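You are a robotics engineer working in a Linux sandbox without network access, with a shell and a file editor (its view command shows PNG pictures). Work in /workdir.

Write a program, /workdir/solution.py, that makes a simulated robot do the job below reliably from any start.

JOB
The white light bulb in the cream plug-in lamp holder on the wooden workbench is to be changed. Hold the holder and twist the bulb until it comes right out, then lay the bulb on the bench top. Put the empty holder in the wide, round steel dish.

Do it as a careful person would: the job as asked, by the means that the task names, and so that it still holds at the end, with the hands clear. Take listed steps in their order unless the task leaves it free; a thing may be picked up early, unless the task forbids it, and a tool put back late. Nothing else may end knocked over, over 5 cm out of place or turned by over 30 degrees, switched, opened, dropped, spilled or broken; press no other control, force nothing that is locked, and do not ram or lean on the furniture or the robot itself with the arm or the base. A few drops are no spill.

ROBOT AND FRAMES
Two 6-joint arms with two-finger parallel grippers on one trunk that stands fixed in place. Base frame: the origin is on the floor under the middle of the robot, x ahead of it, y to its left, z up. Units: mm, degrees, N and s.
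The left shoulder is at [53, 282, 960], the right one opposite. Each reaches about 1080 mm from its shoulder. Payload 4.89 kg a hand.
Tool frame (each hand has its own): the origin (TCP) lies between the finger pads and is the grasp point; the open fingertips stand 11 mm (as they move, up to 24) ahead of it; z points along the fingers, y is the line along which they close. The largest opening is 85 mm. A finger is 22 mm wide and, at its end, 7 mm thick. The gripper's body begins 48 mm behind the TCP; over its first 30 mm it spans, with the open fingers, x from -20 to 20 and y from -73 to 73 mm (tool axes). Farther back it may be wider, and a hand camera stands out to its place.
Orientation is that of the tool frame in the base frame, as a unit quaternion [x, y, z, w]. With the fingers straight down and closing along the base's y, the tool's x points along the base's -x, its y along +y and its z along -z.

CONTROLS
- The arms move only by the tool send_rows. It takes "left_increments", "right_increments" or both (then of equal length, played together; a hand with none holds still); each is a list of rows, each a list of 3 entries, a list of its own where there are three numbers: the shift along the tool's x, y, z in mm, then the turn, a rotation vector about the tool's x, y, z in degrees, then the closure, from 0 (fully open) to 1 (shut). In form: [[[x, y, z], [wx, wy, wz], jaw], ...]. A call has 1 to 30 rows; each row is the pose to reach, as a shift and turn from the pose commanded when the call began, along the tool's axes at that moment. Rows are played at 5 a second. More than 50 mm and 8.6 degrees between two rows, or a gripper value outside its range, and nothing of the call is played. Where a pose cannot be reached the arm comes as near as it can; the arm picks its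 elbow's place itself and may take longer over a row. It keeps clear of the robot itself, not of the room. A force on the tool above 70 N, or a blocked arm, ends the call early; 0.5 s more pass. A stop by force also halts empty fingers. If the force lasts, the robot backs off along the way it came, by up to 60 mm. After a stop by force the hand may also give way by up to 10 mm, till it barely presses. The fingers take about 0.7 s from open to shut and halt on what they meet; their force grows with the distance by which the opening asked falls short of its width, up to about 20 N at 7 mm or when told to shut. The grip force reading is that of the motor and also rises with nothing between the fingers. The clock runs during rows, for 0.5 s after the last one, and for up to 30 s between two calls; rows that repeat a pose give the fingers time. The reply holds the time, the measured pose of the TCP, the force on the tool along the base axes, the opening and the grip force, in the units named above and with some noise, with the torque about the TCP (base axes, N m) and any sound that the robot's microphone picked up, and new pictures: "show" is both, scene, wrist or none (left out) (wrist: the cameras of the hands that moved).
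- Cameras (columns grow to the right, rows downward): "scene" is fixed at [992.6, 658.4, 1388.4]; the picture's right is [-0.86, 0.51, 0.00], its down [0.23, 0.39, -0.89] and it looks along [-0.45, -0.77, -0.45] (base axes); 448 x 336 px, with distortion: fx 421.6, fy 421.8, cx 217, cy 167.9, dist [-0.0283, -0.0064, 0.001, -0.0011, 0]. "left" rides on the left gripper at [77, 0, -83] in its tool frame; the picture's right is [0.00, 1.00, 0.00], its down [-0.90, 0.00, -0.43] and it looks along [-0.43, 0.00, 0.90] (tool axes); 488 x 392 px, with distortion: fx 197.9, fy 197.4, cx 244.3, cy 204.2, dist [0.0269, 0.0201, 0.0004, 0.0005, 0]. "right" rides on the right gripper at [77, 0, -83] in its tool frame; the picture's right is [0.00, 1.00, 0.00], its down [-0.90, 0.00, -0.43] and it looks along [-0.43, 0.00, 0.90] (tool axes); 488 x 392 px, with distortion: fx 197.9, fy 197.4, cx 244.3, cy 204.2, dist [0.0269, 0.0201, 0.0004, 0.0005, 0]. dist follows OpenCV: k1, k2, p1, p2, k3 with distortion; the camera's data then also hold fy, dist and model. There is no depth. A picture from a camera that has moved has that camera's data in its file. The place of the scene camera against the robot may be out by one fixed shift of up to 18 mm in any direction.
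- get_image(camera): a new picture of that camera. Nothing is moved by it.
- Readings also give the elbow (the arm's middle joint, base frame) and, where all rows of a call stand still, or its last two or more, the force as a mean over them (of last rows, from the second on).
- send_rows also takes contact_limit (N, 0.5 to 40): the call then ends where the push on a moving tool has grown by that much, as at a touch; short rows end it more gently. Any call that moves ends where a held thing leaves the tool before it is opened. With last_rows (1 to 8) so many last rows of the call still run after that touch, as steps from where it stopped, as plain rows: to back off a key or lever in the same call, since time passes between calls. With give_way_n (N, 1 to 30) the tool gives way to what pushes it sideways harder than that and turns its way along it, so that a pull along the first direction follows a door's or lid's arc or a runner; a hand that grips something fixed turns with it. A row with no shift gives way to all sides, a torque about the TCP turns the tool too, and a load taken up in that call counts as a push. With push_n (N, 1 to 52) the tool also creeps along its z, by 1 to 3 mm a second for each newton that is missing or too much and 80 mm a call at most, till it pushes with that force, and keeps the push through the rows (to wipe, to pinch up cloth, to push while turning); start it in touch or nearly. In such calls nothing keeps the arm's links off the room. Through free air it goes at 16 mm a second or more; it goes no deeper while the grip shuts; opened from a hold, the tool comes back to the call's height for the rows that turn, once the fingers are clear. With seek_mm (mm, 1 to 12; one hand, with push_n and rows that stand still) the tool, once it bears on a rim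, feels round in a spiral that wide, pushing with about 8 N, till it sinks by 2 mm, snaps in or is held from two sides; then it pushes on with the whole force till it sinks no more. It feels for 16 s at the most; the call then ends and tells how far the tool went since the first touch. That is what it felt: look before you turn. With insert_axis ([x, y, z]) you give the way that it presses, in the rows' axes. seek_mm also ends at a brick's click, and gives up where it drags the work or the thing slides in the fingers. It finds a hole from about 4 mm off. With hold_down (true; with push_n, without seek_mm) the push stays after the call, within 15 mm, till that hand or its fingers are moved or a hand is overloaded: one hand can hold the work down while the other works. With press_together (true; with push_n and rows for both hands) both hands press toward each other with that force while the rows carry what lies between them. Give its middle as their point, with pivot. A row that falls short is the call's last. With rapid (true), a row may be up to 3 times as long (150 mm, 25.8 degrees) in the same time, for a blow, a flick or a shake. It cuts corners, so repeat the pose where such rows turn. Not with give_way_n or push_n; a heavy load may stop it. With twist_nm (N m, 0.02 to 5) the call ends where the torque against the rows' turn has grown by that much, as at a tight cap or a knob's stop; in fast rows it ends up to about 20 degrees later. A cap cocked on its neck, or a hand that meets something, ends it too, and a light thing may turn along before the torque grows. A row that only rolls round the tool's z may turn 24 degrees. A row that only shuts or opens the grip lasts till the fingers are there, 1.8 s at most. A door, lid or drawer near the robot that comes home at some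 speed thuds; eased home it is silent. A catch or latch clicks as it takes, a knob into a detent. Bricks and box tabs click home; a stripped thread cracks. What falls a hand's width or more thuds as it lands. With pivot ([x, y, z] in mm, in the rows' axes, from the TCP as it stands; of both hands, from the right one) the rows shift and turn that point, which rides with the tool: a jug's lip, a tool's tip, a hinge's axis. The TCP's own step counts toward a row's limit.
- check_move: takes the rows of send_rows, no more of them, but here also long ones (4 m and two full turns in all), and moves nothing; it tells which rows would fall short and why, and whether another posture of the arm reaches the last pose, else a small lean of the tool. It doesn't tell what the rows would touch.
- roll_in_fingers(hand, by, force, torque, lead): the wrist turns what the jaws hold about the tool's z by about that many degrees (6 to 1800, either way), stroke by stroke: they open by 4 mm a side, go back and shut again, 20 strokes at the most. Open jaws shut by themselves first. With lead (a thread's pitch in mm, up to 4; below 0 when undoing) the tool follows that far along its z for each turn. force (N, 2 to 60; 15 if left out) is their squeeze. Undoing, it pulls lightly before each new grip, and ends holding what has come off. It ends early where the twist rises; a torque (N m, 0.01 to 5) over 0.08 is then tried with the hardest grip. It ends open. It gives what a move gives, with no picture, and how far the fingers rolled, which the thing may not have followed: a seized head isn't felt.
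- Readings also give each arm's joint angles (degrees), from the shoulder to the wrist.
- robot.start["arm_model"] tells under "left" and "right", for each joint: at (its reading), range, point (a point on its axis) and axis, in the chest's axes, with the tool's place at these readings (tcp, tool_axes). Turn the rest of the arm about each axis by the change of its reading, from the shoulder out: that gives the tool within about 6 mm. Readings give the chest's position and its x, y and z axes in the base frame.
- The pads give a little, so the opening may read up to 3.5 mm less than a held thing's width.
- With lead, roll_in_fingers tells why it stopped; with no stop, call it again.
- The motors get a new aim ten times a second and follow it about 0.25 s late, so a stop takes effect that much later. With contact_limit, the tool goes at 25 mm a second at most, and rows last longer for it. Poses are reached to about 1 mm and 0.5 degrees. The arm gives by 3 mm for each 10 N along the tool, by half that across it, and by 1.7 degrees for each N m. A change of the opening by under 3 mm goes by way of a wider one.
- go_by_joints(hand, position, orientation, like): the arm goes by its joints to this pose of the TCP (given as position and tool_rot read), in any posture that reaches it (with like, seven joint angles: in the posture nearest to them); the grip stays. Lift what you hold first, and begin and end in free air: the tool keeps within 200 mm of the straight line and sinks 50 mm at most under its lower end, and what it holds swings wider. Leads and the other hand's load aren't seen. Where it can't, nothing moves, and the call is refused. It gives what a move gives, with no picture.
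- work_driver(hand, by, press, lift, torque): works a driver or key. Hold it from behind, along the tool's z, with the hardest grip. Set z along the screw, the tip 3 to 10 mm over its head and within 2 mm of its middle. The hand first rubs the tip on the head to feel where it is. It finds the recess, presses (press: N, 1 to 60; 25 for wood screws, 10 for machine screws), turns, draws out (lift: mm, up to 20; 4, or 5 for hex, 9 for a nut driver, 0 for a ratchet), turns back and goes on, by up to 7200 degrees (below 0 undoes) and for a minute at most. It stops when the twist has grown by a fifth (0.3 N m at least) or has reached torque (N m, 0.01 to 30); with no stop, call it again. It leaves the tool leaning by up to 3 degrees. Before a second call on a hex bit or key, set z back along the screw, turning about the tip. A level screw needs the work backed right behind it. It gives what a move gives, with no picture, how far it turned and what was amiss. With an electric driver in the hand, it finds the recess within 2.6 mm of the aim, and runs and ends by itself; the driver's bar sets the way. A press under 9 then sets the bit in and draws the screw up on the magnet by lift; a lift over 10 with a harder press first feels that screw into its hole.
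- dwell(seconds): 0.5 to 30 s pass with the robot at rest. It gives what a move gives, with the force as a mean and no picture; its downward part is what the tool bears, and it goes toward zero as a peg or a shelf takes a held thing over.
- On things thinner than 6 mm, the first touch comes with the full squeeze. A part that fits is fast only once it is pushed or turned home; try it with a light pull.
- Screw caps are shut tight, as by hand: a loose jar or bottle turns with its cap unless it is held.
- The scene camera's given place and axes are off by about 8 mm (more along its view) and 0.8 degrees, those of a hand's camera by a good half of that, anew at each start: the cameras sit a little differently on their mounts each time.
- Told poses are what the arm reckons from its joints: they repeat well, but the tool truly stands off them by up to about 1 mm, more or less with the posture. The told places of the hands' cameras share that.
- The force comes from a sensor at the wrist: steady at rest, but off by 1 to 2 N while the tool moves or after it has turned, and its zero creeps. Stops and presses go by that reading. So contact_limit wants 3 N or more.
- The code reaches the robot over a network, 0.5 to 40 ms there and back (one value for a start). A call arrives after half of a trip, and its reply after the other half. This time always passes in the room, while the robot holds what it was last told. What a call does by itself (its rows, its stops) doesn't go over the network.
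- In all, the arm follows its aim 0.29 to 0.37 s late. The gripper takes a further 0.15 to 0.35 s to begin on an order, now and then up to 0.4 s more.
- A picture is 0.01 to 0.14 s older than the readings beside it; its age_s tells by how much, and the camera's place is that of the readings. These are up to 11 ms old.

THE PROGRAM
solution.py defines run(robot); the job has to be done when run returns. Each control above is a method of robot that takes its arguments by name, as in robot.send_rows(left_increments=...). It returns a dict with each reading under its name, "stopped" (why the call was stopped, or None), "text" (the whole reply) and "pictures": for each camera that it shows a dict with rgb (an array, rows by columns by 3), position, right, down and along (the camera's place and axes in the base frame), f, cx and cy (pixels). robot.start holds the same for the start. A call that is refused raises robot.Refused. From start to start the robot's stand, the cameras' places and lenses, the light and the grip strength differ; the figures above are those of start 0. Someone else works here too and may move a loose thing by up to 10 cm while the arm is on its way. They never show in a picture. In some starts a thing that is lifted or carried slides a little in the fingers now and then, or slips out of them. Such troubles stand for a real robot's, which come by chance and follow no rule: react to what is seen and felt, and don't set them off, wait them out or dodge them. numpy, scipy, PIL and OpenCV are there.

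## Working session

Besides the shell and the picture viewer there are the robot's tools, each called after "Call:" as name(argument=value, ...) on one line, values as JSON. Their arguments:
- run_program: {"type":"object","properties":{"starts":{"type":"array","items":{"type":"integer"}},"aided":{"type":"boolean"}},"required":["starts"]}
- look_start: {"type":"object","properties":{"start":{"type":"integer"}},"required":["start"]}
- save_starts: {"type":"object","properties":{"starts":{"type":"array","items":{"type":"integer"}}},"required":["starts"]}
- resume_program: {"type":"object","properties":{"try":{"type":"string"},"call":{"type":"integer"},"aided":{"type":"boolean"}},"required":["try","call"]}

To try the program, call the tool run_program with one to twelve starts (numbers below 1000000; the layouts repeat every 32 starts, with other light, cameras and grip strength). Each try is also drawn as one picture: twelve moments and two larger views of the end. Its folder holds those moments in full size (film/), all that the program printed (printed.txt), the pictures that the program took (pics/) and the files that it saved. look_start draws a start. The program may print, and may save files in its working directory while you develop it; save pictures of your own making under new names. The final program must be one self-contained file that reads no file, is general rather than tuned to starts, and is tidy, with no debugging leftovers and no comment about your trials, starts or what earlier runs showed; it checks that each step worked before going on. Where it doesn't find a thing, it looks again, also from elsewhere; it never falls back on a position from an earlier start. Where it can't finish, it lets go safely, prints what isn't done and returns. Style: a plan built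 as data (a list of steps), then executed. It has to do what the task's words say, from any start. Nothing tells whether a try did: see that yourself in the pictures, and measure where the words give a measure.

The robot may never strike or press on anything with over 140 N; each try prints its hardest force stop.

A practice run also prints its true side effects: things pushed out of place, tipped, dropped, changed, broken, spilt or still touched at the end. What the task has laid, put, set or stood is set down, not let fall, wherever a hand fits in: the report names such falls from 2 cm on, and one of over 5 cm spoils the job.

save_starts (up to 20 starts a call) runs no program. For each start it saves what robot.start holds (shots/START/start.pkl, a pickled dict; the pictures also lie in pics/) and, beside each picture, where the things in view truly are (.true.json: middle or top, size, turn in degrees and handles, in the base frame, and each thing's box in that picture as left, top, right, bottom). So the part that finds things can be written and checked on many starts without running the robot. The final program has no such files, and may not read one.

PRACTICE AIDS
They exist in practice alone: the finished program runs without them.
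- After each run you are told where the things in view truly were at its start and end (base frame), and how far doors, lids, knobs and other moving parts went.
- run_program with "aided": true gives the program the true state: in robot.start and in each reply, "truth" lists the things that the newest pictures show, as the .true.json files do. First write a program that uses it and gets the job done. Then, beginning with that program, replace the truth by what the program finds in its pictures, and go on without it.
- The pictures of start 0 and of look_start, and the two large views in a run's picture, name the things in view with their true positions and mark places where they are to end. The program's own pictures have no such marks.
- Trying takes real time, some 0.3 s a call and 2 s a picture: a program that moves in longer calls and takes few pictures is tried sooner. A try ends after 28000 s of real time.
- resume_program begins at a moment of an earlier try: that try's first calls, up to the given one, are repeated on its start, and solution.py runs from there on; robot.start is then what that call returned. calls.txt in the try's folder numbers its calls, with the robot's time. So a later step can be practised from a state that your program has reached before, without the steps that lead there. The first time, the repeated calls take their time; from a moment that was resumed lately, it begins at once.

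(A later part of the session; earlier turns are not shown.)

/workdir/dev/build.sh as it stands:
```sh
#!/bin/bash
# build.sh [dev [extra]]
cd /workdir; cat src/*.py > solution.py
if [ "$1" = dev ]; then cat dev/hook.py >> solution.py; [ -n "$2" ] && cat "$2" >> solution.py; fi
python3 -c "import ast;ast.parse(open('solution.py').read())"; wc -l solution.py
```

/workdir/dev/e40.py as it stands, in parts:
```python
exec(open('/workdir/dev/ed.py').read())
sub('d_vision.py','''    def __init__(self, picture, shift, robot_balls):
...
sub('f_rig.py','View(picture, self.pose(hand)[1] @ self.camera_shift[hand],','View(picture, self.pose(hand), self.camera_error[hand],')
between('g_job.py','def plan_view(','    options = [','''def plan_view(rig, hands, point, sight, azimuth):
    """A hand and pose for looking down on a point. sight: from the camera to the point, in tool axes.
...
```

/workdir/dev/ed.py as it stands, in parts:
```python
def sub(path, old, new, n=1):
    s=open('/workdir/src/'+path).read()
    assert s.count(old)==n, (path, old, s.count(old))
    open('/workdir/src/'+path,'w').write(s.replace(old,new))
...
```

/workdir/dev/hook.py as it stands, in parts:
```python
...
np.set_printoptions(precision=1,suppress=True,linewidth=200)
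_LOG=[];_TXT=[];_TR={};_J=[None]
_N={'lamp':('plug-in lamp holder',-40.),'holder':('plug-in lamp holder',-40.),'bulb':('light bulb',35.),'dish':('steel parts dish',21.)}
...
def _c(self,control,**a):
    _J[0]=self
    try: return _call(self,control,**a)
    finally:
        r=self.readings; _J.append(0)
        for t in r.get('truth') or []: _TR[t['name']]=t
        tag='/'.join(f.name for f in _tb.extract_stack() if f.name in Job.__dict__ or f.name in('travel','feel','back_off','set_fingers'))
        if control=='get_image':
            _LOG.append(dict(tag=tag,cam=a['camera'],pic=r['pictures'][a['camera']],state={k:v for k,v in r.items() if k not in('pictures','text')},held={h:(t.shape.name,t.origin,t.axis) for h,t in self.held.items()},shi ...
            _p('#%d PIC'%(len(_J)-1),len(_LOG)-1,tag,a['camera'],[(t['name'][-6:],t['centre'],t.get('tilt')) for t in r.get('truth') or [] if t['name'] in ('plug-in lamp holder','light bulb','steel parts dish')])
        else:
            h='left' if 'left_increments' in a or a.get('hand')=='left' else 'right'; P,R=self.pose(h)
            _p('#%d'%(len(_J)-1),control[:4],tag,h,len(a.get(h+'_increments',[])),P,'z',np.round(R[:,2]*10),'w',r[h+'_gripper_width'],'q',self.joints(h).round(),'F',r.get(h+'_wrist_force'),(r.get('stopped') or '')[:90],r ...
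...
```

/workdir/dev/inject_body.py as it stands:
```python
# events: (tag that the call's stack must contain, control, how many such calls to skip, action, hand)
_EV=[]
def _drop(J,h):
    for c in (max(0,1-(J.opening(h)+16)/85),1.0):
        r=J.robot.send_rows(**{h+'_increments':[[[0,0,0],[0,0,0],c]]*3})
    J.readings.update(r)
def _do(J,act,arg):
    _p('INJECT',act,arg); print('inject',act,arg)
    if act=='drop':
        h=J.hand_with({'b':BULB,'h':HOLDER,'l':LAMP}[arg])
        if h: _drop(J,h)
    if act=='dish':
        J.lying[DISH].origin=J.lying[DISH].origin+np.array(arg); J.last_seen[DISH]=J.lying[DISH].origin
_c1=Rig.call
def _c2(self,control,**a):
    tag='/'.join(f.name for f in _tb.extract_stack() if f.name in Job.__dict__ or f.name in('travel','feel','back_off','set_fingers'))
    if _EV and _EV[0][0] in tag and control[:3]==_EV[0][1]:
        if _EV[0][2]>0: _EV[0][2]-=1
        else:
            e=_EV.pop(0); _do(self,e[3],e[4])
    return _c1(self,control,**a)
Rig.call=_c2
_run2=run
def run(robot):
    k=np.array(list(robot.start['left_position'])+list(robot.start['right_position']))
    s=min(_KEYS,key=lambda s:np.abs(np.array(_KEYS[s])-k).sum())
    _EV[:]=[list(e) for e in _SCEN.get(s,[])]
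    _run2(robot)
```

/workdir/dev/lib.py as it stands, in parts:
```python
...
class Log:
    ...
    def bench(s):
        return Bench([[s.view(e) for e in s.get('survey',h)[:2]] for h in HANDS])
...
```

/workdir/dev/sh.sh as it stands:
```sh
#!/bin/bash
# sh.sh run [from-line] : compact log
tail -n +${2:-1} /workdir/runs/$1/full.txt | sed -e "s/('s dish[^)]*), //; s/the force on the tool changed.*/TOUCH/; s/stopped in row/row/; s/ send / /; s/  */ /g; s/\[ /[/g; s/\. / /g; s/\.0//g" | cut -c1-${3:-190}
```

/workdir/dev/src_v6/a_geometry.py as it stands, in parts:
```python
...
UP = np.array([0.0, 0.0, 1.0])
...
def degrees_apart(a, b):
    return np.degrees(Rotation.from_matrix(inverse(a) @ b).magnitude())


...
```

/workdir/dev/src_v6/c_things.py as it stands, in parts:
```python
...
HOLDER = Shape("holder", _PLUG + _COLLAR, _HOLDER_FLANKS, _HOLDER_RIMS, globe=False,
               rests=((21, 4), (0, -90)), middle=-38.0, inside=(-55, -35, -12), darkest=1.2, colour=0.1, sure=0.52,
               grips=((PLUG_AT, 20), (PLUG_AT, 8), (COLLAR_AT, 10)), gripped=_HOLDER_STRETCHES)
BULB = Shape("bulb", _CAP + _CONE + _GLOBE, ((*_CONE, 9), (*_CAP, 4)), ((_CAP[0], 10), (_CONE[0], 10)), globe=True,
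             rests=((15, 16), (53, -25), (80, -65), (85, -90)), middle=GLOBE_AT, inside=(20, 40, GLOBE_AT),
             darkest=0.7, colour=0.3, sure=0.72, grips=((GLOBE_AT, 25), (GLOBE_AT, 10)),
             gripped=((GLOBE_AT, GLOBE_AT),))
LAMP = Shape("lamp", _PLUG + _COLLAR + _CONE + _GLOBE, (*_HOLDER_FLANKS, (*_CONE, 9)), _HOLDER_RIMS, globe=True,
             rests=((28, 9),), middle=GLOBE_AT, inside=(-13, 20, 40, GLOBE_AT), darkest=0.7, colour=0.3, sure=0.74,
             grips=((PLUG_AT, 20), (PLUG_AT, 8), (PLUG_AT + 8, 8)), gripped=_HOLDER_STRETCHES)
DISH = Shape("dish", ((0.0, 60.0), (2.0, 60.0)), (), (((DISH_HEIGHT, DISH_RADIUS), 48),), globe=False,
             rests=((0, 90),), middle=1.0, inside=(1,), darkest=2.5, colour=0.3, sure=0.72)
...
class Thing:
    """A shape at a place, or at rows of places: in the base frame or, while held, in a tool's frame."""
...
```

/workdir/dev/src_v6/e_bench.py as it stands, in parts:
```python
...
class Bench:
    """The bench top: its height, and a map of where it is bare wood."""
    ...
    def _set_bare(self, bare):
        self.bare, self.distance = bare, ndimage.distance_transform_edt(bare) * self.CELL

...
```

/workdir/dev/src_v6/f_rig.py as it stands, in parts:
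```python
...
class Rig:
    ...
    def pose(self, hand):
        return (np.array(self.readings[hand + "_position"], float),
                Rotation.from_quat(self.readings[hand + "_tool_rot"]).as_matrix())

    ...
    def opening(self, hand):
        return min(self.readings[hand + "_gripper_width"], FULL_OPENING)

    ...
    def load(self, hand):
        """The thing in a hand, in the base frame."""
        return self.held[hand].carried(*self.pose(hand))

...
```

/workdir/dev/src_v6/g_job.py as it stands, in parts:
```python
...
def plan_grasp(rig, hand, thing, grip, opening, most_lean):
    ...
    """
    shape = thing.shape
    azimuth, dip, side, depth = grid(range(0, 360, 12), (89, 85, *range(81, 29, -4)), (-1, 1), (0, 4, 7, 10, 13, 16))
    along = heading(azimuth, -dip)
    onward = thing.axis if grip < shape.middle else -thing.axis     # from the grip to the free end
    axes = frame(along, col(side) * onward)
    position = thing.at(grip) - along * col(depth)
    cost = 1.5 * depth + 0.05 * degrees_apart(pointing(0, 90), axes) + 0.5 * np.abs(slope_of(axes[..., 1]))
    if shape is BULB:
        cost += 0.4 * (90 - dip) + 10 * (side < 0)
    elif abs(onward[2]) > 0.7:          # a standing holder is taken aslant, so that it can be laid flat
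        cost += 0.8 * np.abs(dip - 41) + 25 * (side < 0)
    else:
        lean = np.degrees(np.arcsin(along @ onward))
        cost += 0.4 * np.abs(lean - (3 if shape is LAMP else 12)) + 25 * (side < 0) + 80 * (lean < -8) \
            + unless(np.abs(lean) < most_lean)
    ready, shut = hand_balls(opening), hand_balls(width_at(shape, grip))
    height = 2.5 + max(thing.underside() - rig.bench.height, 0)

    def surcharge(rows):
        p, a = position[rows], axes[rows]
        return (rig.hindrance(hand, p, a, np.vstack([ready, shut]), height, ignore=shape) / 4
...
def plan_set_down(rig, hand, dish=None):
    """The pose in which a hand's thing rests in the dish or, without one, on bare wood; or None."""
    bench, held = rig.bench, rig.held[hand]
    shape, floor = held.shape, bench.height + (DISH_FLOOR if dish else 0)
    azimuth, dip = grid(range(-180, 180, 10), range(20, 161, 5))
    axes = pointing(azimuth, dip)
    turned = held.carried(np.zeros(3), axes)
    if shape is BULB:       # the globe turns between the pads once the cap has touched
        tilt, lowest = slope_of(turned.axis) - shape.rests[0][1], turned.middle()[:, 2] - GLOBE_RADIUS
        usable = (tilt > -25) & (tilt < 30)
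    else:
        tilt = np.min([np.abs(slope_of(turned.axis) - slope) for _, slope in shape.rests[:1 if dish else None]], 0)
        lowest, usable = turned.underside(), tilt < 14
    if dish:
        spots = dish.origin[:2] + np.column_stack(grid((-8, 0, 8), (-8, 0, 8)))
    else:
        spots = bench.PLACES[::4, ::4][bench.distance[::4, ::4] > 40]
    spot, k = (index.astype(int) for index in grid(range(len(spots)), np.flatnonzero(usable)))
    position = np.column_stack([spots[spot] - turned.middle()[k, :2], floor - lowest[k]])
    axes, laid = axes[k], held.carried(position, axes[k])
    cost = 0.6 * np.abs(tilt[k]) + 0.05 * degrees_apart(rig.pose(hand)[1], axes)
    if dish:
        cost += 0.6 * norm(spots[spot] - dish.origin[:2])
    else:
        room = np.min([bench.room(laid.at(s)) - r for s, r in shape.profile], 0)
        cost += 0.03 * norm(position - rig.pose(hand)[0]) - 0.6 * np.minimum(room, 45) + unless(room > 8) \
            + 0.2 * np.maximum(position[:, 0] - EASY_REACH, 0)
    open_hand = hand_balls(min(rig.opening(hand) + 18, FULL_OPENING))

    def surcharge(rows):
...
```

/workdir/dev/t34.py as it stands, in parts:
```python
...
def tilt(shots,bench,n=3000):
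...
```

```bash
cd /workdir; python3 - <<'E'
exec(open('dev/ed.py').read())
sub('g_job.py','''    if shape is BULB:
        cost += 0.4 * (90 - dip) + 10 * (side < 0)
    elif abs(onward[2]) > 0.7:          # a standing holder is taken aslant, so that it can be laid flat
        cost += 0.8 * np.abs(dip - 41) + 25 * (side < 0)
    else:
''','''    if abs(onward[2]) > 0.7:            # a standing thing is taken aslant, so that it can be laid flat
        cost += 0.8 * np.abs(dip - 41) + 25 * (side < 0)
    elif shape is BULB:
        cost += 0.4 * (90 - dip) + 10 * (side < 0)
    else:
''')
sub('g_job.py','usable = (tilt > -25) & (tilt < 30)','usable = (tilt > -60) & (tilt < 30)')
sub('g_job.py','''    cost = 0.6 * np.abs(tilt[k]) + 0.05 * degrees_apart(rig.pose(hand)[1], axes)
''','''    cost = 0.6 * np.abs(tilt[k]) + 3 * np.maximum(-25 - tilt[k], 0) + 0.05 * degrees_apart(rig.pose(hand)[1], axes)
''')
E
dev/sh.sh 029_start25 38 200 | grep -v "PLAN\|STEP\| OK" | sed -n 1,125p; grep -h -A3 "moulding" shots/25/*.true.json shots/25/pics/*.true.json 2>/dev/null | head -20
```

```text
 64.4 #25 PIC 10 take_lamp/fetch/pick_up/measure_load left [('holder', [921, 135, 903], 78), ('t bulb', [918, 62, 918], 78)]
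 64.4 FIT lamp m=0.35 at [921.1 133.5 952.4] az -170 sl 85 err [0.1 -1.5 49.4] shift 163
 95 #26 twist_bulb_out/bring/take_anew/set_down/travel left 16 [921.1 146.6 945.8] z [1 -3 -10.] w 0 q [5 58 35 100 74 98.] F [-0.1, -0.2, -0.3] row 1 (left hand): the held thing left the tool; the co
 95 TROUBLE
 97.6 #27 dwel recover right 0 [680.7 -399.8 1181.1] z [-0 -0 -10.] w 85.1 q [-10 16 66 82 90 -10.] F [-0.4, 0.3, 0.6] 
 100.4 #28 recover/get_free/back_off/feel left 11 [916 160.5 993.7] z [1 -3 -10.] w 0 q [4 56 32 95 74 97.] F [-0.2, -0.5, -0.1] 
 104.7 #29 recover/get_free/make_way/travel left 18 [680.2 400.1 1181.1] z [0 -0 -10.] w 85.1 q [-11 16 66 82 90 -11.] F [0.1, -2.4, 2.8] 
 108 #30 take_lamp/find/close_look/travel left 13 [892 147.4 1051.6] z [3 -2 -9.] w 85.1 q [7 45 47 110 81 -27.] F [-0.7, -2.6, 3.9] 
 108 #31 PIC 11 take_lamp/find/close_look left [('holder', [911, 133, 901], 77), ('t bulb', [903, 61, 918], 77)]
 111.7 #32 take_lamp/find/close_look/travel left 14 [891.6 117.4 1052.5] z [3 2 -9.] w 85.1 q [16 54 29 96 105 49.] F [0.9, -1.3, -0.1] 
 111.7 #33 PIC 12 take_lamp/find/close_look left [('holder', [911, 133, 901], 77), ('t bulb', [903, 61, 918], 77)]
 111.7 SEARCH 1.9s lamp m=0.86 at [911 133.1 900.6] az -96 sl 14 err [-0 0.1 -0.4] | lamp m=0.54 at [993.1 47.2 911.3] az -177 sl 10 err [82.1 -85.8 10.3] | lamp m=0.51 at [964 -90.5 909.8] az 110 sl 
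 117.7 #34 take_lamp/fetch/pick_up/travel left 12 [900.8 176.6 1015.7] z [1 -3 -10.] w 54.1 q [3 52 36 95 74 89.] F [-0.5, -0.1, 0.1] 
 117.7 #35 PIC 13 take_lamp/fetch/pick_up/correct_aim/still_there left [('holder', [911, 133, 901], 77), ('t bulb', [903, 61, 918], 77)]
 117.7 FIT lamp m=0.67 at [910.2 132.9 902.9] az -96 sl 12 err [-0.8 -0.1 1.9]
 117.7 FIT lamp m=0.67 at [910.2 132.9 902.9] az -96 sl 12 err [-0.8 -0.1 1.9]
 121.5 #36 take_lamp/fetch/pick_up/feel left 14 [906 158.8 955.8] z [1 -3 -10.] w 54.1 q [4 55 40 101 74 90.] F [0.3, 0.2, 0.3] 
 121.5 #37 PIC 14 take_lamp/fetch/pick_up/correct_aim/still_there left [('holder', [911, 133, 901], 77), ('t bulb', [903, 61, 918], 77)]
 121.5 FIT lamp m=0.67 at [910.5 133.5 900 ] az -96 sl 14 err [-0.5 0.5 -1 ]
 121.5 FIT lamp m=0.67 at [910.5 133.5 900 ] az -96 sl 14 err [-0.5 0.5 -1 ]
 124.7 #38 take_lamp/fetch/pick_up/close_on/feel left 11 [910.9 146.8 909.9] z [1 -3 -10.] w 54.1 q [5 57 42 105 74 91.] F [0.2, -0.1, 0.1] 
 126.8 #39 take_lamp/fetch/pick_up/close_on/set_fingers left 3 [910.9 146.9 910.1] z [1 -3 -10.] w 32.4 q [5 57 42 105 74 91.] F [0.2, -0.2, 0.2] 
 128.5 #40 take_lamp/fetch/pick_up left 5 [910.2 146.9 946.1] z [1 -3 -10.] w 32.4 q [5 56 38 101 75 91.] F [0.3, -0.1, -0.9] 
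 128.5 #41 PIC 15 take_lamp/fetch/pick_up/measure_load left [('holder', [910, 134, 937], 77), ('t bulb', [903, 61, 954], 77)]
 128.5 FIT lamp m=0.62 at [910 133.5 937.2] az -96 sl 14 err [-0 -0.5 0.2] shift 2
 133.7 #42 twist_bulb_out/bring/travel left 11 [882.1 322.4 959.1] z [1 -6 -8.] w 32.4 q [-13 46 59 104 53 58.] F [-0.4, -0.1, 1] 
 133.7 #43 PIC 16 twist_bulb_out/bring/measure_load left [('holder', [880, 307, 955], 61), ('t bulb', [853, 247, 991], 61)]
 133.7 FIT lamp m=0.67 at [879.8 306.5 954.9] az -115 sl 30 err [-0.2 -0.5 -0.1] shift 1
 140.6 #44 twist_bulb_out/travel right 26 [817.9 164.8 1038.6] z [4 8 -5.] w 85.1 q [21 52 58 160 55 149.] F [-0.5, -0.8, -0.3] 
 141.7 #45 twist_bulb_out/travel right 2 [822.6 185.4 1033 ] z [4 8 -5.] w 85.1 q [22 55 54 161 54 155.] F [-0.3, -0.9, 0.2] 
 141.7 #46 PIC 17 twist_bulb_out/measure_load left [('holder', [880, 307, 955], 61), ('t bulb', [853, 247, 991], 61)]
 141.7 #47 PIC 18 twist_bulb_out/measure_load right [('holder', [880, 307, 955], 61), ('t bulb', [853, 247, 991], 61)]
 141.7 FIT lamp m=0.62 at [880.3 306.7 954.2] az -115 sl 29 err [0.3 -0.3 -0.8] shift 3
 147.4 #48 twist_bulb_out/close_on/feel right 14 [846.2 232.5 1000.3] z [4 8 -5.] w 85.1 q [24 65 39 158 55 157.] F [0, 0.4, -0.1] 
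 149.3 #49 twist_bulb_out/close_on/set_fingers right 3 [846.2 232.1 1000.4] z [4 8 -5.] w 59.1 q [24 65 39 158 55 157.] F [-0.1, -0.2, 0.1] 
 188.7 #50 roll twist_bulb_out right 0 [840.9 221.7 1005.9] z [4 8 -5.] w 59.1 q [24 63 43 160 55 -153.] F [-0.1, 2.4, 0.6] it has come off its thread and is still held 
 189.9 #51 twist_bulb_out/set_fingers right 3 [840.9 221.8 1005.8] z [4 8 -5.] w 59.1 q [24 63 43 160 55 -153.] F [0.2, 2.3, 1] 
 192 #52 twist_bulb_out/back_off/feel right 7 [830.8 198.8 1019.6] z [4 8 -5.] w 59.1 q [22 58 50 162 54 -154.] F [0.5, -0.1, -0.4] 
 192 #53 PIC 19 twist_bulb_out/measure_load left [('holder', [879, 305, 955], 61), ('t bulb', [838, 215, 1010], 61)]
 192 #54 PIC 20 twist_bulb_out/measure_load right [('holder', [879, 305, 955], 61), ('t bulb', [838, 215, 1010], 61)]
 192 FIT holder m=0.65 at [879.4 305.3 955 ] az -115 sl 30 err [0.4 0.3 -0 ] shift 1
 195.5 #55 lay_bulb/make_way/travel left 7 [881.6 425 950.7] z [1 -6 -8.] w 32.4 q [-20 48 55 97 54 49.] F [-0.4, -0.1, 1.5] 
 201.8 #56 lay_bulb/bring/travel right 26 [824.1 198 997.1] z [3 8 -6.] w 59.1 q [22 59 48 151 52 -22.] F [0.7, 1, -1] 
 207.6 #57 lay_bulb/bring/travel right 26 [817.4 196.2 974.8] z [2 8 -6.] w 59.1 q [22 60 45 139 50 108.] F [0.3, -1.7, -1.3] 
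 209.5 #58 lay_bulb/bring/travel right 6 [816 196.2 970.9] z [1 8 -6.] w 59.1 q [22 60 44 136 49 134.] F [-0.1, -2.5, -1.4] 
 209.5 INJECT drop b
 213.6 #59 PIC 21 lay_bulb/bring/measure_load right [('holder', [879, 410, 946], 61), ('t bulb', [825, 215, 905], 74)]
 213.6 TROUBLE
 216.1 #60 dwel recover right 0 [816 196.2 970.9] z [1 8 -6.] w 0 q [22 60 44 136 49 134.] F [-0.4, -2.2, -1.2] 
 219 #61 recover/get_free/back_off/feel right 11 [809.6 158.1 1002.7] z [1 8 -6.] w 0 q [20 54 51 135 48 131.] F [0.1, 0.1, -0.2] 
 224.3 #62 recover/get_free/make_way/travel right 23 [680.5 -400 1180.8] z [0 0 -10.] w 85.1 q [-11 16 66 82 90 -11.] F [0.2, 1.1, 0.7] 
 229.4 #63 lay_bulb/find/close_look/travel right 22 [761.6 200.4 1043.4] z [5 -0 -9.] w 85.1 q [38 59 25 107 110 39.] F [0.1, 0.1, 1.3] 
 229.4 #64 PIC 22 lay_bulb/find/close_look right [('holder', [879, 410, 946], 61), ('t bulb', [825, 215, 905], 74)]
 232.1 #65 lay_bulb/find/close_look/travel right 9 [773.1 165.9 1045.5] z [4 3 -9.] w 85.1 q [30 48 48 126 88 -4.] F [0.2, 2.5, 0.7] 
 232.1 #66 PIC 23 lay_bulb/find/close_look right [('holder', [879, 410, 946], 61), ('t bulb', [825, 215, 905], 74)]
 232.1 SEARCH 1.7s bulb m=0.97 at [824.2 214.9 905.6] az -103 sl 16 err [-0.8 -0.1 0.6] | bulb m=0.81 at [838.6 196.2 904.6] az 179 sl 18 err [13.6 -18.8 -0.4] | bulb m=0.67 at [807.2 197.7 924.8] az 
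 239.7 #67 lay_bulb/fetch/pick_up/travel right 26 [802.7 147.1 1008 ] z [2 5 -9.] w 85.1 q [24 54 39 114 70 124.] F [-0.7, -0.4, 0.1] 
 240.8 #68 lay_bulb/fetch/pick_up/travel right 2 [803.3 145.7 1007.1] z [2 5 -9.] w 85.1 q [24 54 40 114 69 129.] F [-0.4, -0.2, 0.3] 
 240.8 #69 PIC 24 lay_bulb/fetch/pick_up/correct_aim/still_there right [('holder', [879, 410, 946], 61), ('t bulb', [825, 215, 905], 74)]
 240.8 FIT bulb m=0.68 at [823.5 214.6 905.9] az -104 sl 15 err [-1.5 -0.4 0.9]
 240.8 FIT bulb m=0.68 at [823.5 214.6 905.8] az -104 sl 15 err [-1.5 -0.4 0.8]
 244.5 #70 lay_bulb/fetch/pick_up/feel right 14 [811.8 175.6 951 ] z [2 5 -9.] w 85.1 q [25 60 36 118 69 130.] F [-0.1, -0.6, 0] 
 244.5 #71 PIC 25 lay_bulb/fetch/pick_up/correct_aim/still_there right [('holder', [879, 410, 946], 61), ('t bulb', [825, 215, 905], 74)]
 244.5 FIT bulb m=0.64 at [823.1 214.7 904.4] az -103 sl 14 err [-1.9 -0.3 -0.6]
 244.5 FIT bulb m=0.64 at [823.1 214.7 904.4] az -103 sl 14 err [-1.9 -0.3 -0.6]
 247.8 #72 lay_bulb/fetch/pick_up/close_on/feel right 11 [819 196.4 909.1] z [2 5 -9.] w 85.1 q [26 66 30 118 70 131.] F [-0.1, 0.3, 0.4] 
 250.1 #73 lay_bulb/fetch/pick_up/close_on/set_fingers right 3 [819.1 196.2 909.3] z [2 5 -9.] w 59.6 q [26 66 31 118 70 131.] F [0.1, 0.7, 3.1] 
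 252.4 #74 lay_bulb/fetch/pick_up right 5 [819 196.3 945 ] z [2 5 -9.] w 59.1 q [26 65 27 114 70 132.] F [0.1, 0, -1.1] 
 252.4 #75 PIC 26 lay_bulb/fetch/pick_up/measure_load right [('holder', [879, 410, 946], 61), ('t bulb', [824, 212, 923], 66)]
 252.4 FIT bulb m=0.51 at [822.8 211.1 923 ] az -104 sl 24 err [-1.2 -0.9 0 ] shift 25
 256.2 #76 lay_bulb/bring/travel right 5 [817.2 196.9 984.6] z [2 5 -8.] w 0 q [25 61 34 120 66 141.] F [0, 0.2, -0.8] row 5 (right hand): the held thing left the tool; the commanded pose is now the 
 256.2 TROUBLE
 258.7 #77 dwel recover right 0 [817.2 196.8 984.6] z [2 5 -8.] w 0 q [25 61 34 120 66 141.] F [-0.1, 0.5, -0.6] 
 261.5 #78 recover/get_free/back_off/feel right 11 [807.5 169.5 1025.5] z [2 5 -8.] w 0 q [24 54 39 119 66 140.] F [0.3, 0.3, -0.1] 
 266.8 #79 recover/get_free/make_way/travel right 23 [680.5 -400.4 1180.5] z [0 0 -10.] w 85.1 q [-11 16 66 82 90 -11.] F [-0.1, 2.1, 0.6] 
 272 #80 lay_bulb/find/close_look/travel right 22 [761 200.8 1044.2] z [5 -0 -9.] w 85.1 q [38 59 25 107 110 39.] F [0, 1.3, 0.9] 
 272 #81 PIC 27 lay_bulb/find/close_look right [('holder', [879, 410, 946], 61), ('t bulb', [846, 203, 905], 74)]
 274.7 #82 lay_bulb/find/close_look/travel right 9 [773.3 167 1045.8] z [4 3 -9.] w 85.1 q [30 48 48 125 88 -4.] F [1.2, 2.9, 1.1] 
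 274.7 #83 PIC 28 lay_bulb/find/close_look right [('holder', [879, 410, 946], 61), ('t bulb', [846, 203, 905], 74)]
 274.7 SEARCH 1.4s bulb m=0.90 at [844.2 202.6 906.1] az -86 sl 16 err [-1.8 -0.4 1.1] | bulb m=0.83 at [861 193.4 905.1] az -148 sl 20 err [15 -9.6 0.1] | bulb m=0.72 at [832.2 190 921 ] az -21 sl -3
 282 #84 lay_bulb/fetch/pick_up/travel right 24 [838.9 111.1 994.6] z [1 7 -8.] w 85.1 q [17 56 41 116 53 101.] F [0.1, 1, 0.5] 
 282 #85 PIC 29 lay_bulb/fetch/pick_up/correct_aim/still_there right [('holder', [879, 410, 946], 61), ('t bulb', [846, 203, 905], 74)]
 282 FIT bulb m=0.73 at [844.5 202.1 906.2] az -85 sl 15 err [-1.5 -0.9 1.2]
 282 FIT bulb m=0.73 at [844.5 202.1 906.2] az -85 sl 15 err [-1.5 -0.9 1.2]
 286 #86 lay_bulb/fetch/pick_up/feel right 15 [842.5 154.2 945 ] z [1 7 -8.] w 85.1 q [20 63 35 119 54 104.] F [0, -0.4, 0.5] 
 286 #87 PIC 30 lay_bulb/fetch/pick_up/correct_aim/still_there right [('holder', [879, 409, 946], 61), ('t bulb', [846, 203, 905], 74)]
 286 FIT bulb m=0.73 at [844.7 202.2 905.7] az -86 sl 15 err [-1.3 -0.8 0.7]
 286 FIT bulb m=0.73 at [844.7 202.2 905.6] az -86 sl 15 err [-1.3 -0.8 0.6]
 289.1 #88 lay_bulb/fetch/pick_up/close_on/feel right 10 [846.4 183.5 911 ] z [1 7 -8.] w 85.1 q [21 70 28 119 54 106.] F [-0.2, -0.3, -0.5] 
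 290.9 #89 lay_bulb/fetch/pick_up/close_on/set_fingers right 3 [846.4 183.5 911.2] z [1 7 -8.] w 59.1 q [21 70 28 119 54 106.] F [0, 0.5, -0.1] 
 292.6 #90 lay_bulb/fetch/pick_up right 5 [846.4 183.4 946.6] z [1 7 -8.] w 59.1 q [21 68 25 115 54 106.] F [0.3, 0.5, -1] 
 292.6 #91 PIC 31 lay_bulb/fetch/pick_up/measure_load right [('holder', [879, 410, 946], 61), ('t bulb', [845, 204, 940], 74)]
 292.6 FIT bulb m=0.63 at [844.1 203.1 940 ] az -86 sl 16 err [-0.9 -0.9 -0 ] shift 2
 296 #92 lay_bulb/bring/travel right 5 [817 194.6 972 ] z [1 6 -8.] w 59.1 q [23 62 35 121 57 130.] F [0.5, -0.3, -0.7] 
 296 #93 PIC 32 lay_bulb/bring/measure_load right [('holder', [879, 410, 946], 61), ('t bulb', [821, 214, 966], 74)]
 296 FIT bulb m=0.59 at [819.1 214.1 965.5] az -100 sl 16 err [-1.9 0.1 -0.5] shift 0
 299.6 #94 lay_bulb/set_down/lower/feel right 8 [819.7 206.3 941.6] z [1 6 -8.] w 59.1 q [24 64 35 124 58 132.] F [-0.1, 0.3, 0] 
 303.3 #95 lay_bulb/set_down/lower/feel right 25 [816.2 193.6 911.1] z [1 6 -8.] w 59.1 q [23 64 40 129 57 131.] F [-0.2, -0.2, 0.5] row 16 (right hand): TOUCH
 305 #96 lay_bulb/set_down/release/set_fingers right 3 [816.7 194.9 911.1] z [1 6 -8.] w 77.5 q [23 64 40 129 57 131.] F [-0.3, 0, -0.5] 
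 308.1 #97 lay_bulb/set_down/release/feel right 12 [813 176.4 962.3] z [1 6 -8.] w 77.5 q [22 59 42 126 57 130.] F [0.5, -0.2, -0.3] 
 313.2 #98 check_bulb/find/close_look/travel right 22 [763.5 198.8 1045.6] z [5 -0 -9.] w 77.5 q [38 59 25 107 110 39.] F [0, 0.7, 0.5] 
 313.2 #99 PIC 33 check_bulb/find/close_look right [('holder', [879, 409, 946], 61), ('t bulb', [819, 215, 905], 74)]
 316 #100 check_bulb/find/close_look/travel right 9 [771.4 165.2 1045.6] z [4 3 -9.] w 77.5 q [30 48 49 126 88 -4.] F [0.7, 2.1, 0.7] 
 316 #101 PIC 34 check_bulb/find/close_look right [('holder', [879, 409, 946], 61), ('t bulb', [819, 215, 905], 74)]
 316 SEARCH 1.9s bulb m=0.98 at [818.9 214.5 905.3] az -100 sl 15 err [-0.1 -0.5 0.3] | bulb m=0.81 at [834.5 196.4 904.2] az -179 sl 18 err [15.5 -18.6 -0.8] | bulb m=0.72 at [806.8 211.2 917.4] az -
 323.4 #102 put_holder_in_dish/hand_over/make_way/travel right 21 [679.4 -400.4 1179.9] z [0 -0 -10.] w 85.1 q [-11 16 67 83 90 -11.] F [0.2, 0.9, 0.3] 
 328.6 #103 put_holder_in_dish/hand_over/bring/travel left 19 [866.2 158.3 963.6] z [-0 -7 -7.] w 32.4 q [-3 50 53 98 45 -6.] F [-1.5, -1.3, 4] 
 328.6 #104 PIC 35 put_holder_in_dish/hand_over/bring/measure_load left [('holder', [855, 150, 955], 90), ('t bulb', [819, 215, 905], 74)]
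 328.6 FIT holder m=0.65 at [855.3 149.6 954.6] az -180 sl 0 err [0.3 -0.4 -0.4] shift 1
 334.1 #105 put_holder_in_dish/hand_over/travel right 20 [794.3 101.4 1005.1] z [4 6 -6.] w 61.2 q [20 44 72 160 62 42.] F [0.9, 1.9, -0.1] 
 334.1 #106 PIC 36 put_holder_in_dish/hand_over/measure_load left [('holder', [855, 150, 955], 90), ('t bulb', [819, 215, 905], 74)]
 334.1 #107 PIC 37 put_holder_in_dish/hand_over/measure_load right [('holder', [855, 150, 955], 90), ('t bulb', [819, 215, 905], 74)]
 334.1 FIT holder m=0.58 at [855.2 150 954.7] az -180 sl 0 err [0.2 -0 -0.3] shift 0
 339.4 #108 put_holder_in_dish/hand_over/close_on/feel right 15 [821.8 145.7 959.2] z [4 6 -6.] w 61.2 q [22 53 62 160 64 43.] F [-0.1, 0, 0.5] 
 341.7 #109 put_holder_in_dish/hand_over/close_on/set_fingers right 3 [821.7 145.5 959.1] z [4 6 -6.] w 41.2 q [22 53 62 160 64 43.] F [0, -0.7, 0.7] 
 343.6 #110 put_holder_in_dish/hand_over/set_fingers left 3 [866.2 158.6 963.8] z [-0 -7 -7.] w 54.7 q [-3 50 53 98 45 -6.] F [-1.4, -1.2, 4.7] 
 346.9 #111 put_holder_in_dish/hand_over/back_off/feel left 13 [867.9 201.4 1006.1] z [-0 -7 -7.] w 54.7 q [-6 48 49 89 46 -10.] F [-0.1, -0.1, -0.2] 
 350.1 #112 put_holder_in_dish/hand_over/make_way/travel left 12 [678.9 398.9 1180.7] z [0 0 -10.] w 84.9 q [-11 16 66 82 90 -10.] F [1.4, -1.3, -1.9] 
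 355.8 #113 put_holder_in_dish/bring/travel right 20 [849.7 -192.8 989.6] z [2 -0 -10.] w 41.2 q [8 42 57 109 93 17.] F [-0.7, -1.3, 0.2] 
 355.8 #114 PIC 38 put_holder_in_dish/bring/measure_load right [('holder', [880, -198, 975], 75), ('t bulb', [819, 215, 905], 74)]
 355.8 FIT holder m=0.76 at [879.5 -197.5 975.5] az 171 sl 15 err [-0.5 0.5 0.5] shift 1
 355.8 #115 PIC 39 put_holder_in_dish/still_there right [('holder', [880, -198, 975], 75), ('t bulb', [819, 215, 905], 74)]
 355.8 FIT dish m=0.64 at [879.6 -198.8 900.8] az 11 sl 90 err [-0.4 1.2 -0.2]
 355.8 FIT dish m=0.64 at [879.6 -198.8 900.9] az 12 sl 90 err [-0.4 1.2 -0.1]
 359 #116 put_holder_in_dish/lower/feel right 7 [849.8 -192.6 960 ] z [2 -0 -10.] w 41.2 q [8 43 60 112 93 17.] F [-0.3, -0.2, -0.2] 
```

View /workdir/runs/029_start25/film.png

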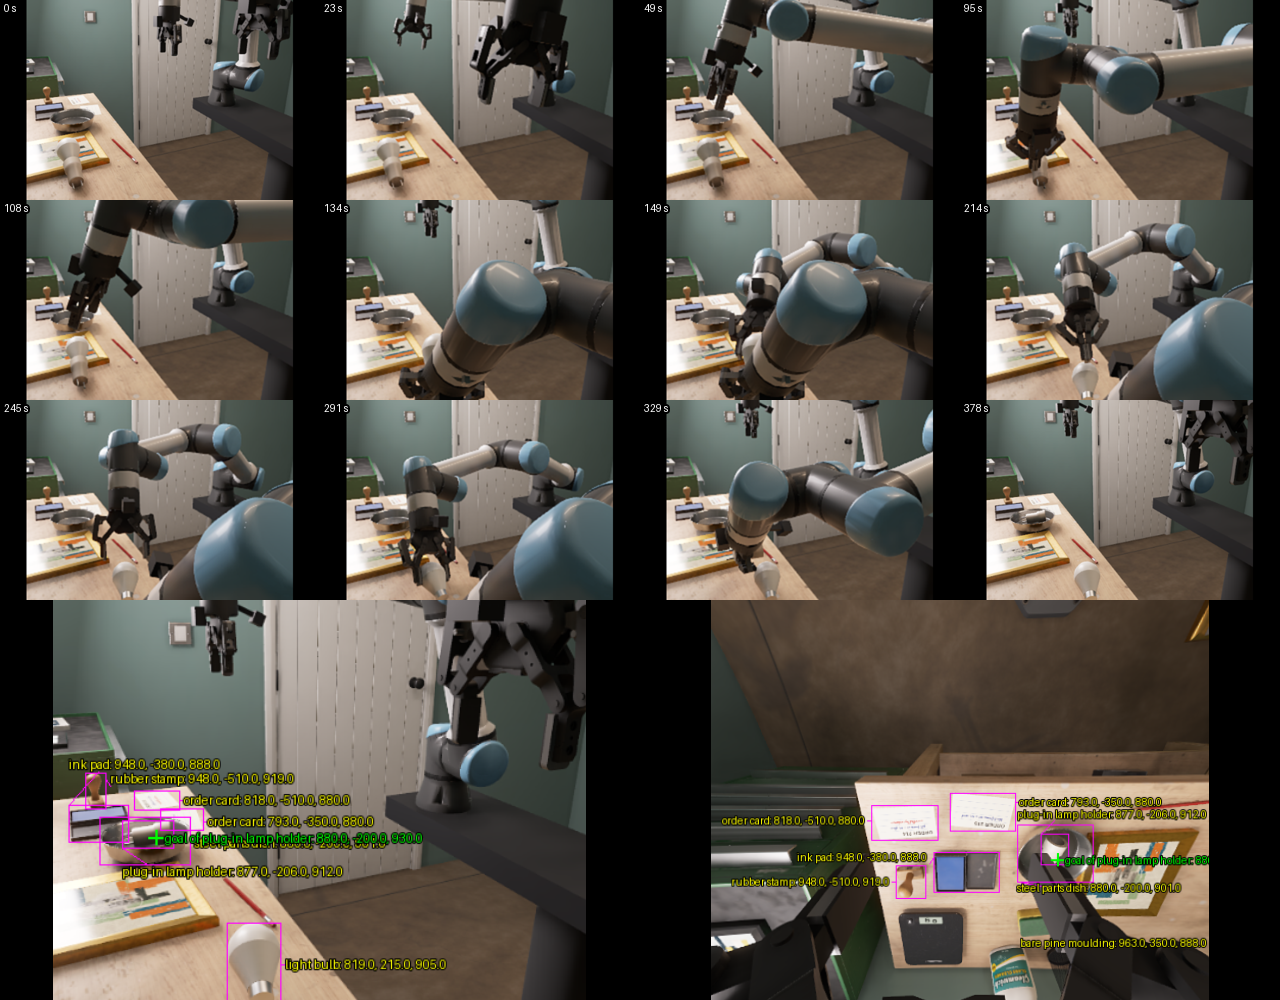

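```bash
cd /workdir; cat > dev/res3.py <<'E'
# resume with the Job state rebuilt from a dev run's log
_SRC,_PIC='028_start25',17
_Job=Job
def _mk(robot):
    d=_pk.load(open('/workdir/runs/%s/log.pkl'%_SRC,'rb')); e=d['log'][_PIC]
    for k in('arm_model','chest position'): robot.start[k]=d['start'][k]
    job=_Job(robot); _J[0]=job; job.bench=Bench.__new__(Bench); job.bench.height=d['bench'][0]; job.bench._set_bare(d['bench'][1]); job.camera_error=e['shift']
    for h,(n,o,a) in e['held'].items():
        job.held[h]=Thing({'holder':HOLDER,'bulb':BULB,'lamp':LAMP}[n],o,a); job.gripped_at[h]=job.opening(h); job.closure[h]=1.
    job.lying[DISH]=Thing(DISH,np.array([880.,-200,880]),UP)
    job.bulb_out=job.bulb_loosened=True; job.last_seen[BULB]=np.array([815.,196,910])
    return job
_run4=run
def run(robot):
    global Job
    job=_mk(robot)
    class Job(_Job):
        def __new__(c,r): return job
    _run4(robot)
E
sed -i 's/f.name in Job.__dict__/f.name in _JD/' dev/hook.py dev/inject_body.py; sed -i 's/^_LOG=\[\];/_JD=dict(Job.__dict__);_LOG=[];/' dev/hook.py; dev/build.sh dev dev/res3.py
```

```text
1658 solution.py
```

Call:
resume_program(try="028_start25", call=48, aided=true)

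```text
start 25: the program ran to its end; ended at 284 s after 51 calls; force stops 0; side effects: none; picture: runs/030_start25/film.png
truly, at the start (base frame, mm): plug-in lamp holder middle [923.0, 133.0, 901.0], turned 56.0 degrees; steel parts dish middle [880.0, -200.0, 901.0], turned 0.0 degrees; pencil middle [773.0, 30.0, 884.0], turned -82.0 degrees; order card middle [793.0, -350.0, 880.0], turned -96.0 degrees
truly, at the end (base frame, mm): plug-in lamp holder middle [883.0, -200.0, 912.0], turned 78.0 degrees; steel parts dish middle [880.0, -200.0, 901.0], turned 0.0 degrees; order card middle [793.0, -350.0, 880.0], turned -96.0 degrees; order card middle [818.0, -510.0, 880.0], turned -86.0 degrees; light bulb middle [818.0, 214.0, 905.0], turned -105.0 degrees; ink pad middle [948.0, -380.0, 888.0], turned 0.0 degrees; rubber stamp middle [948.0, -510.0, 919.0], turned -85.0 degrees; bare pine moulding middle [963.0, 350.0, 888.0], turned 90.0 degrees
truly, parts that move: vice jaw slides from 0 (shut) to 80 (open) mm: -0 at the start, -0 to -0 on the way, -0 at the end; right finishing bench drawer slides from 0 (shut) to 385 (open) mm: 0 at the start, 0 to 0 on the way, 0 at the end; left finishing bench drawer slides from 0 (shut) to 385 (open) mm: 0 at the start, 0 to 0 on the way, 0 at the end; vice screw bar turns from 0 (shut) to 200 (open) degrees: -0 at the start, -0 to -0 on the way, -0 at the end; parcel scale tare button slides from 0 (shut) to 2 (open) mm: -0 at the start, -0 to -0 on the way, -0 at the end
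Done: the bulb lies on the bench top and the empty holder is in the dish.
```

```bash
cd /workdir; dev/sh.sh 030_start25 0 220 | grep -v "STEP\| OK" | sed -n 1,48p
```

```text
 167.3 #1 lay_bulb/find/close_look/travel right 22 [764.1 200.2 1047 ] z [5 -0 -9.] w 85.1 q [38 60 24 106 110 40.] F [-0.4, 0.1, 0.6] 
 167.3 #2 PIC 0 lay_bulb/find/close_look right [('holder', [879, 410, 947], 62), ('t bulb', [803, 150, 929], 180)]
 170 #3 lay_bulb/find/close_look/travel right 9 [772.4 166 1045.6] z [4 3 -9.] w 85.1 q [30 48 49 126 88 -4.] F [-0.1, 2, 0.4] 
 170 #4 PIC 1 lay_bulb/find/close_look right [('holder', [879, 410, 947], 62), ('t bulb', [803, 150, 929], 180)]
 170 SEARCH 1.9s bulb m=0.89 at [802.7 150.5 930.3] az -3 sl -89 err [-0.3 0.5 1.3] | bulb m=0.78 at [822.3 156.2 915 ] az -165 sl -17 err [19.3 6.2 -14 ] | bulb m=0.75 at [821.2 149.1 905.2] az 175 sl 19 err [18.2 -0.9 
 170 PLAN plan_grasp 0.1s [803 150.5 910.8]
 178.1 #5 lay_bulb/fetch/pick_up/travel right 26 [793.3 71.2 985.6] z [1 7 -7.] w 85.1 q [14 46 64 131 46 112.] F [-0.6, 0.1, -0.2] 
 179.1 #6 lay_bulb/fetch/pick_up/travel right 2 [794.4 68.4 982.3] z [1 8 -7.] w 85.1 q [13 47 65 133 44 117.] F [-0.6, -0.1, 0.6] 
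 179.1 #7 PIC 2 lay_bulb/fetch/pick_up/correct_aim/still_there right [('holder', [879, 410, 947], 62), ('t bulb', [803, 150, 929], 180)]
 179.1 FIT bulb m=0.64 at [802 149.9 930.1] az 76 sl -88 err [-1 -0.1 1.1]
 179.1 FIT bulb m=0.64 at [802 149.9 930.1] az 75 sl -88 err [-1 -0.1 1.1]
 183 #8 lay_bulb/fetch/pick_up/feel right 14 [798.7 116.5 940.7] z [1 8 -7.] w 85.1 q [17 53 60 138 46 121.] F [-0.1, -0.3, 0.3] 
 183 #9 PIC 3 lay_bulb/fetch/pick_up/correct_aim/still_there right [('holder', [879, 410, 947], 62), ('t bulb', [803, 150, 929], 180)]
 183 FIT bulb m=0.64 at [802.1 149.9 930.1] az 80 sl -89 err [-0.9 -0.1 1.1]
 183 FIT bulb m=0.64 at [802.1 149.9 930.1] az 81 sl -89 err [-0.9 -0.1 1.1]
 186 #10 lay_bulb/fetch/pick_up/close_on/feel right 10 [802.3 150.3 910.7] z [1 7 -7.] w 85.1 q [19 58 56 139 47 124.] F [0.7, -0.3, -0.6] 
 187.8 #11 lay_bulb/fetch/pick_up/close_on/set_fingers right 3 [802.5 149.9 910.8] z [1 7 -7.] w 59.1 q [19 58 56 139 47 124.] F [0.3, 0.1, -0.2] 
 189.5 #12 lay_bulb/fetch/pick_up right 5 [802.5 150.2 946.4] z [1 8 -7.] w 59.1 q [19 56 54 136 47 124.] F [0.5, 0, -1.1] 
 189.5 #13 PIC 4 lay_bulb/fetch/pick_up/measure_load right [('holder', [879, 410, 947], 62), ('t bulb', [803, 151, 965], 179)]
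 189.5 FIT bulb m=0.51 at [802 150.6 966 ] az 136 sl -89 err [-1 -0.4 1 ] shift 1
 189.5 PLAN plan_set_down 0.6s [831.4 228.6 911.1]
 197.1 #14 lay_bulb/bring/travel right 26 [827.2 217.9 968.4] z [4 6 -7.] w 59.1 q [28 60 43 144 71 4.] F [1.2, 2.9, -0.7] 
 198.7 #15 lay_bulb/bring/travel right 5 [831.3 228.8 970.4] z [5 5 -7.] w 59.1 q [29 62 42 146 75 -15.] F [1, 2.7, -0.4] 
 198.7 #16 PIC 5 lay_bulb/bring/measure_load right [('holder', [879, 410, 947], 62), ('t bulb', [821, 219, 963], 76)]
 198.7 FIT bulb m=0.36 at [820.9 219.7 963.1] az 45 sl 11 err [-0.1 0.7 0.1] shift 15
 198.7 PLAN plan_set_down 0.2s [828.8 223.6 914 ]
 201.3 #17 lay_bulb/bring/travel right 2 [828.8 222.8 974.5] z [5 5 -7.] w 59.1 q [29 60 43 147 75 -16.] F [0.8, 2.8, -0.2] 
 201.3 #18 PIC 6 lay_bulb/bring/measure_load right [('holder', [879, 410, 947], 62), ('t bulb', [819, 213, 967], 76)]
 201.3 FIT bulb m=0.43 at [818.5 213.3 968 ] az 45 sl 13 err [-0.5 0.3 1 ] shift 2
 201.3 PLAN plan_set_down 0.2s [828.7 224.1 912.7]
 205.2 #19 lay_bulb/set_down/lower/feel right 8 [820.4 216.4 942.2] z [5 5 -7.] w 59.1 q [28 60 49 152 75 -16.] F [-0.5, 0.2, 0.3] 
 209 #20 lay_bulb/set_down/lower/feel right 25 [828.8 224.9 912.6] z [5 5 -7.] w 59.1 q [29 64 46 153 75 -16.] F [0.4, 0, 0.1] row 16 (right hand): TOUCH
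 210.7 #21 lay_bulb/set_down/release/set_fingers right 3 [828.7 224.9 912.6] z [5 5 -7.] w 77.5 q [29 64 46 153 75 -16.] F [0.4, -0.1, -0.4] 
 213.7 #22 lay_bulb/set_down/release/feel right 12 [815.2 208 962.4] z [5 5 -7.] w 77.5 q [28 57 51 151 74 -16.] F [-0.2, 0, -0.7] 
 216.3 #23 check_bulb/find/close_look/travel right 9 [781 220.4 1045.6] z [5 1 -9.] w 77.5 q [37 62 20 109 103 24.] F [-0.9, -1.4, -0.6] 
 216.3 #24 PIC 7 check_bulb/find/close_look right [('holder', [879, 410, 947], 62), ('t bulb', [818, 214, 905], 74)]
 218.4 #25 check_bulb/find/close_look/travel right 6 [788.8 198.6 1046.1] z [4 3 -9.] w 77.5 q [32 54 36 120 89 -3.] F [-0.4, -0.8, -0.7] 
 218.4 #26 PIC 8 check_bulb/find/close_look right [('holder', [879, 409, 947], 62), ('t bulb', [818, 214, 905], 74)]
 218.4 SEARCH 2.3s bulb m=0.89 at [818.2 214.4 904.8] az 45 sl 20 err [0.2 0.4 -0.2] | bulb m=0.79 at [847 236.9 905.5] az -148 sl 17 err [29 22.9 0.5] | bulb m=0.66 at [820.2 215.8 917.1] az 43 sl -24 err [2.2 1.8 12.1]
 218.4 PLAN plan_set_down 0.4s None
 226.5 #27 put_holder_in_dish/hand_over/make_way/travel right 22 [683.7 -401.4 1179.8] z [-0 0 -10.] w 85.1 q [-11 17 65 82 90 -11.] F [-0.7, -1.4, -0.6] 
 226.5 PLAN plan_hand_over 0.6s [866.4 158.4 963.2]
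 231.6 #28 put_holder_in_dish/hand_over/bring/travel left 19 [865.9 158.8 962.9] z [-0 -7 -7.] w 32 q [-3 50 53 98 45 -6.] F [-1.5, -0.7, 4] 
 231.6 #29 PIC 9 put_holder_in_dish/hand_over/bring/measure_load left [('holder', [852, 149, 953], 97), ('t bulb', [818, 214, 905], 74)]
 231.6 FIT holder m=0.40 at [852.3 148.7 952.3] az -172 sl -7 err [0.3 -0.3 -0.7] shift 10
 231.6 PLAN plan_hand_over 0.7s [871 158.2 964.3]
 234.5 #30 put_holder_in_dish/hand_over/bring/travel left 3 [871.6 158.2 964.2] z [-2 -7 -7.] w 32 q [-3 61 29 71 47 -15.] F [-1.9, -1.6, 4.6] 
 234.5 #31 PIC 10 put_holder_in_dish/hand_over/bring/measure_load left [('holder', [855, 150, 956], 90), ('t bulb', [818, 214, 905], 74)]
```

```bash
cd /workdir; dev/build.sh; cp solution.py dev/solution_clean_v3.py; python3 -m pyflakes solution.py 2>&1 | head; grep -n "open(\|truth\|pickle\|import " solution.py; awk 'length>120' solution.py | wc -l
```

```text
1584 solution.py
python3.13: No module named pyflakes
12:from dataclasses import dataclass
13:from itertools import product
14:from typing import Callable
16:import cv2
17:import numpy as np
18:from scipy import ndimage
19:from scipy.spatial.transform import Rotation
1
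```

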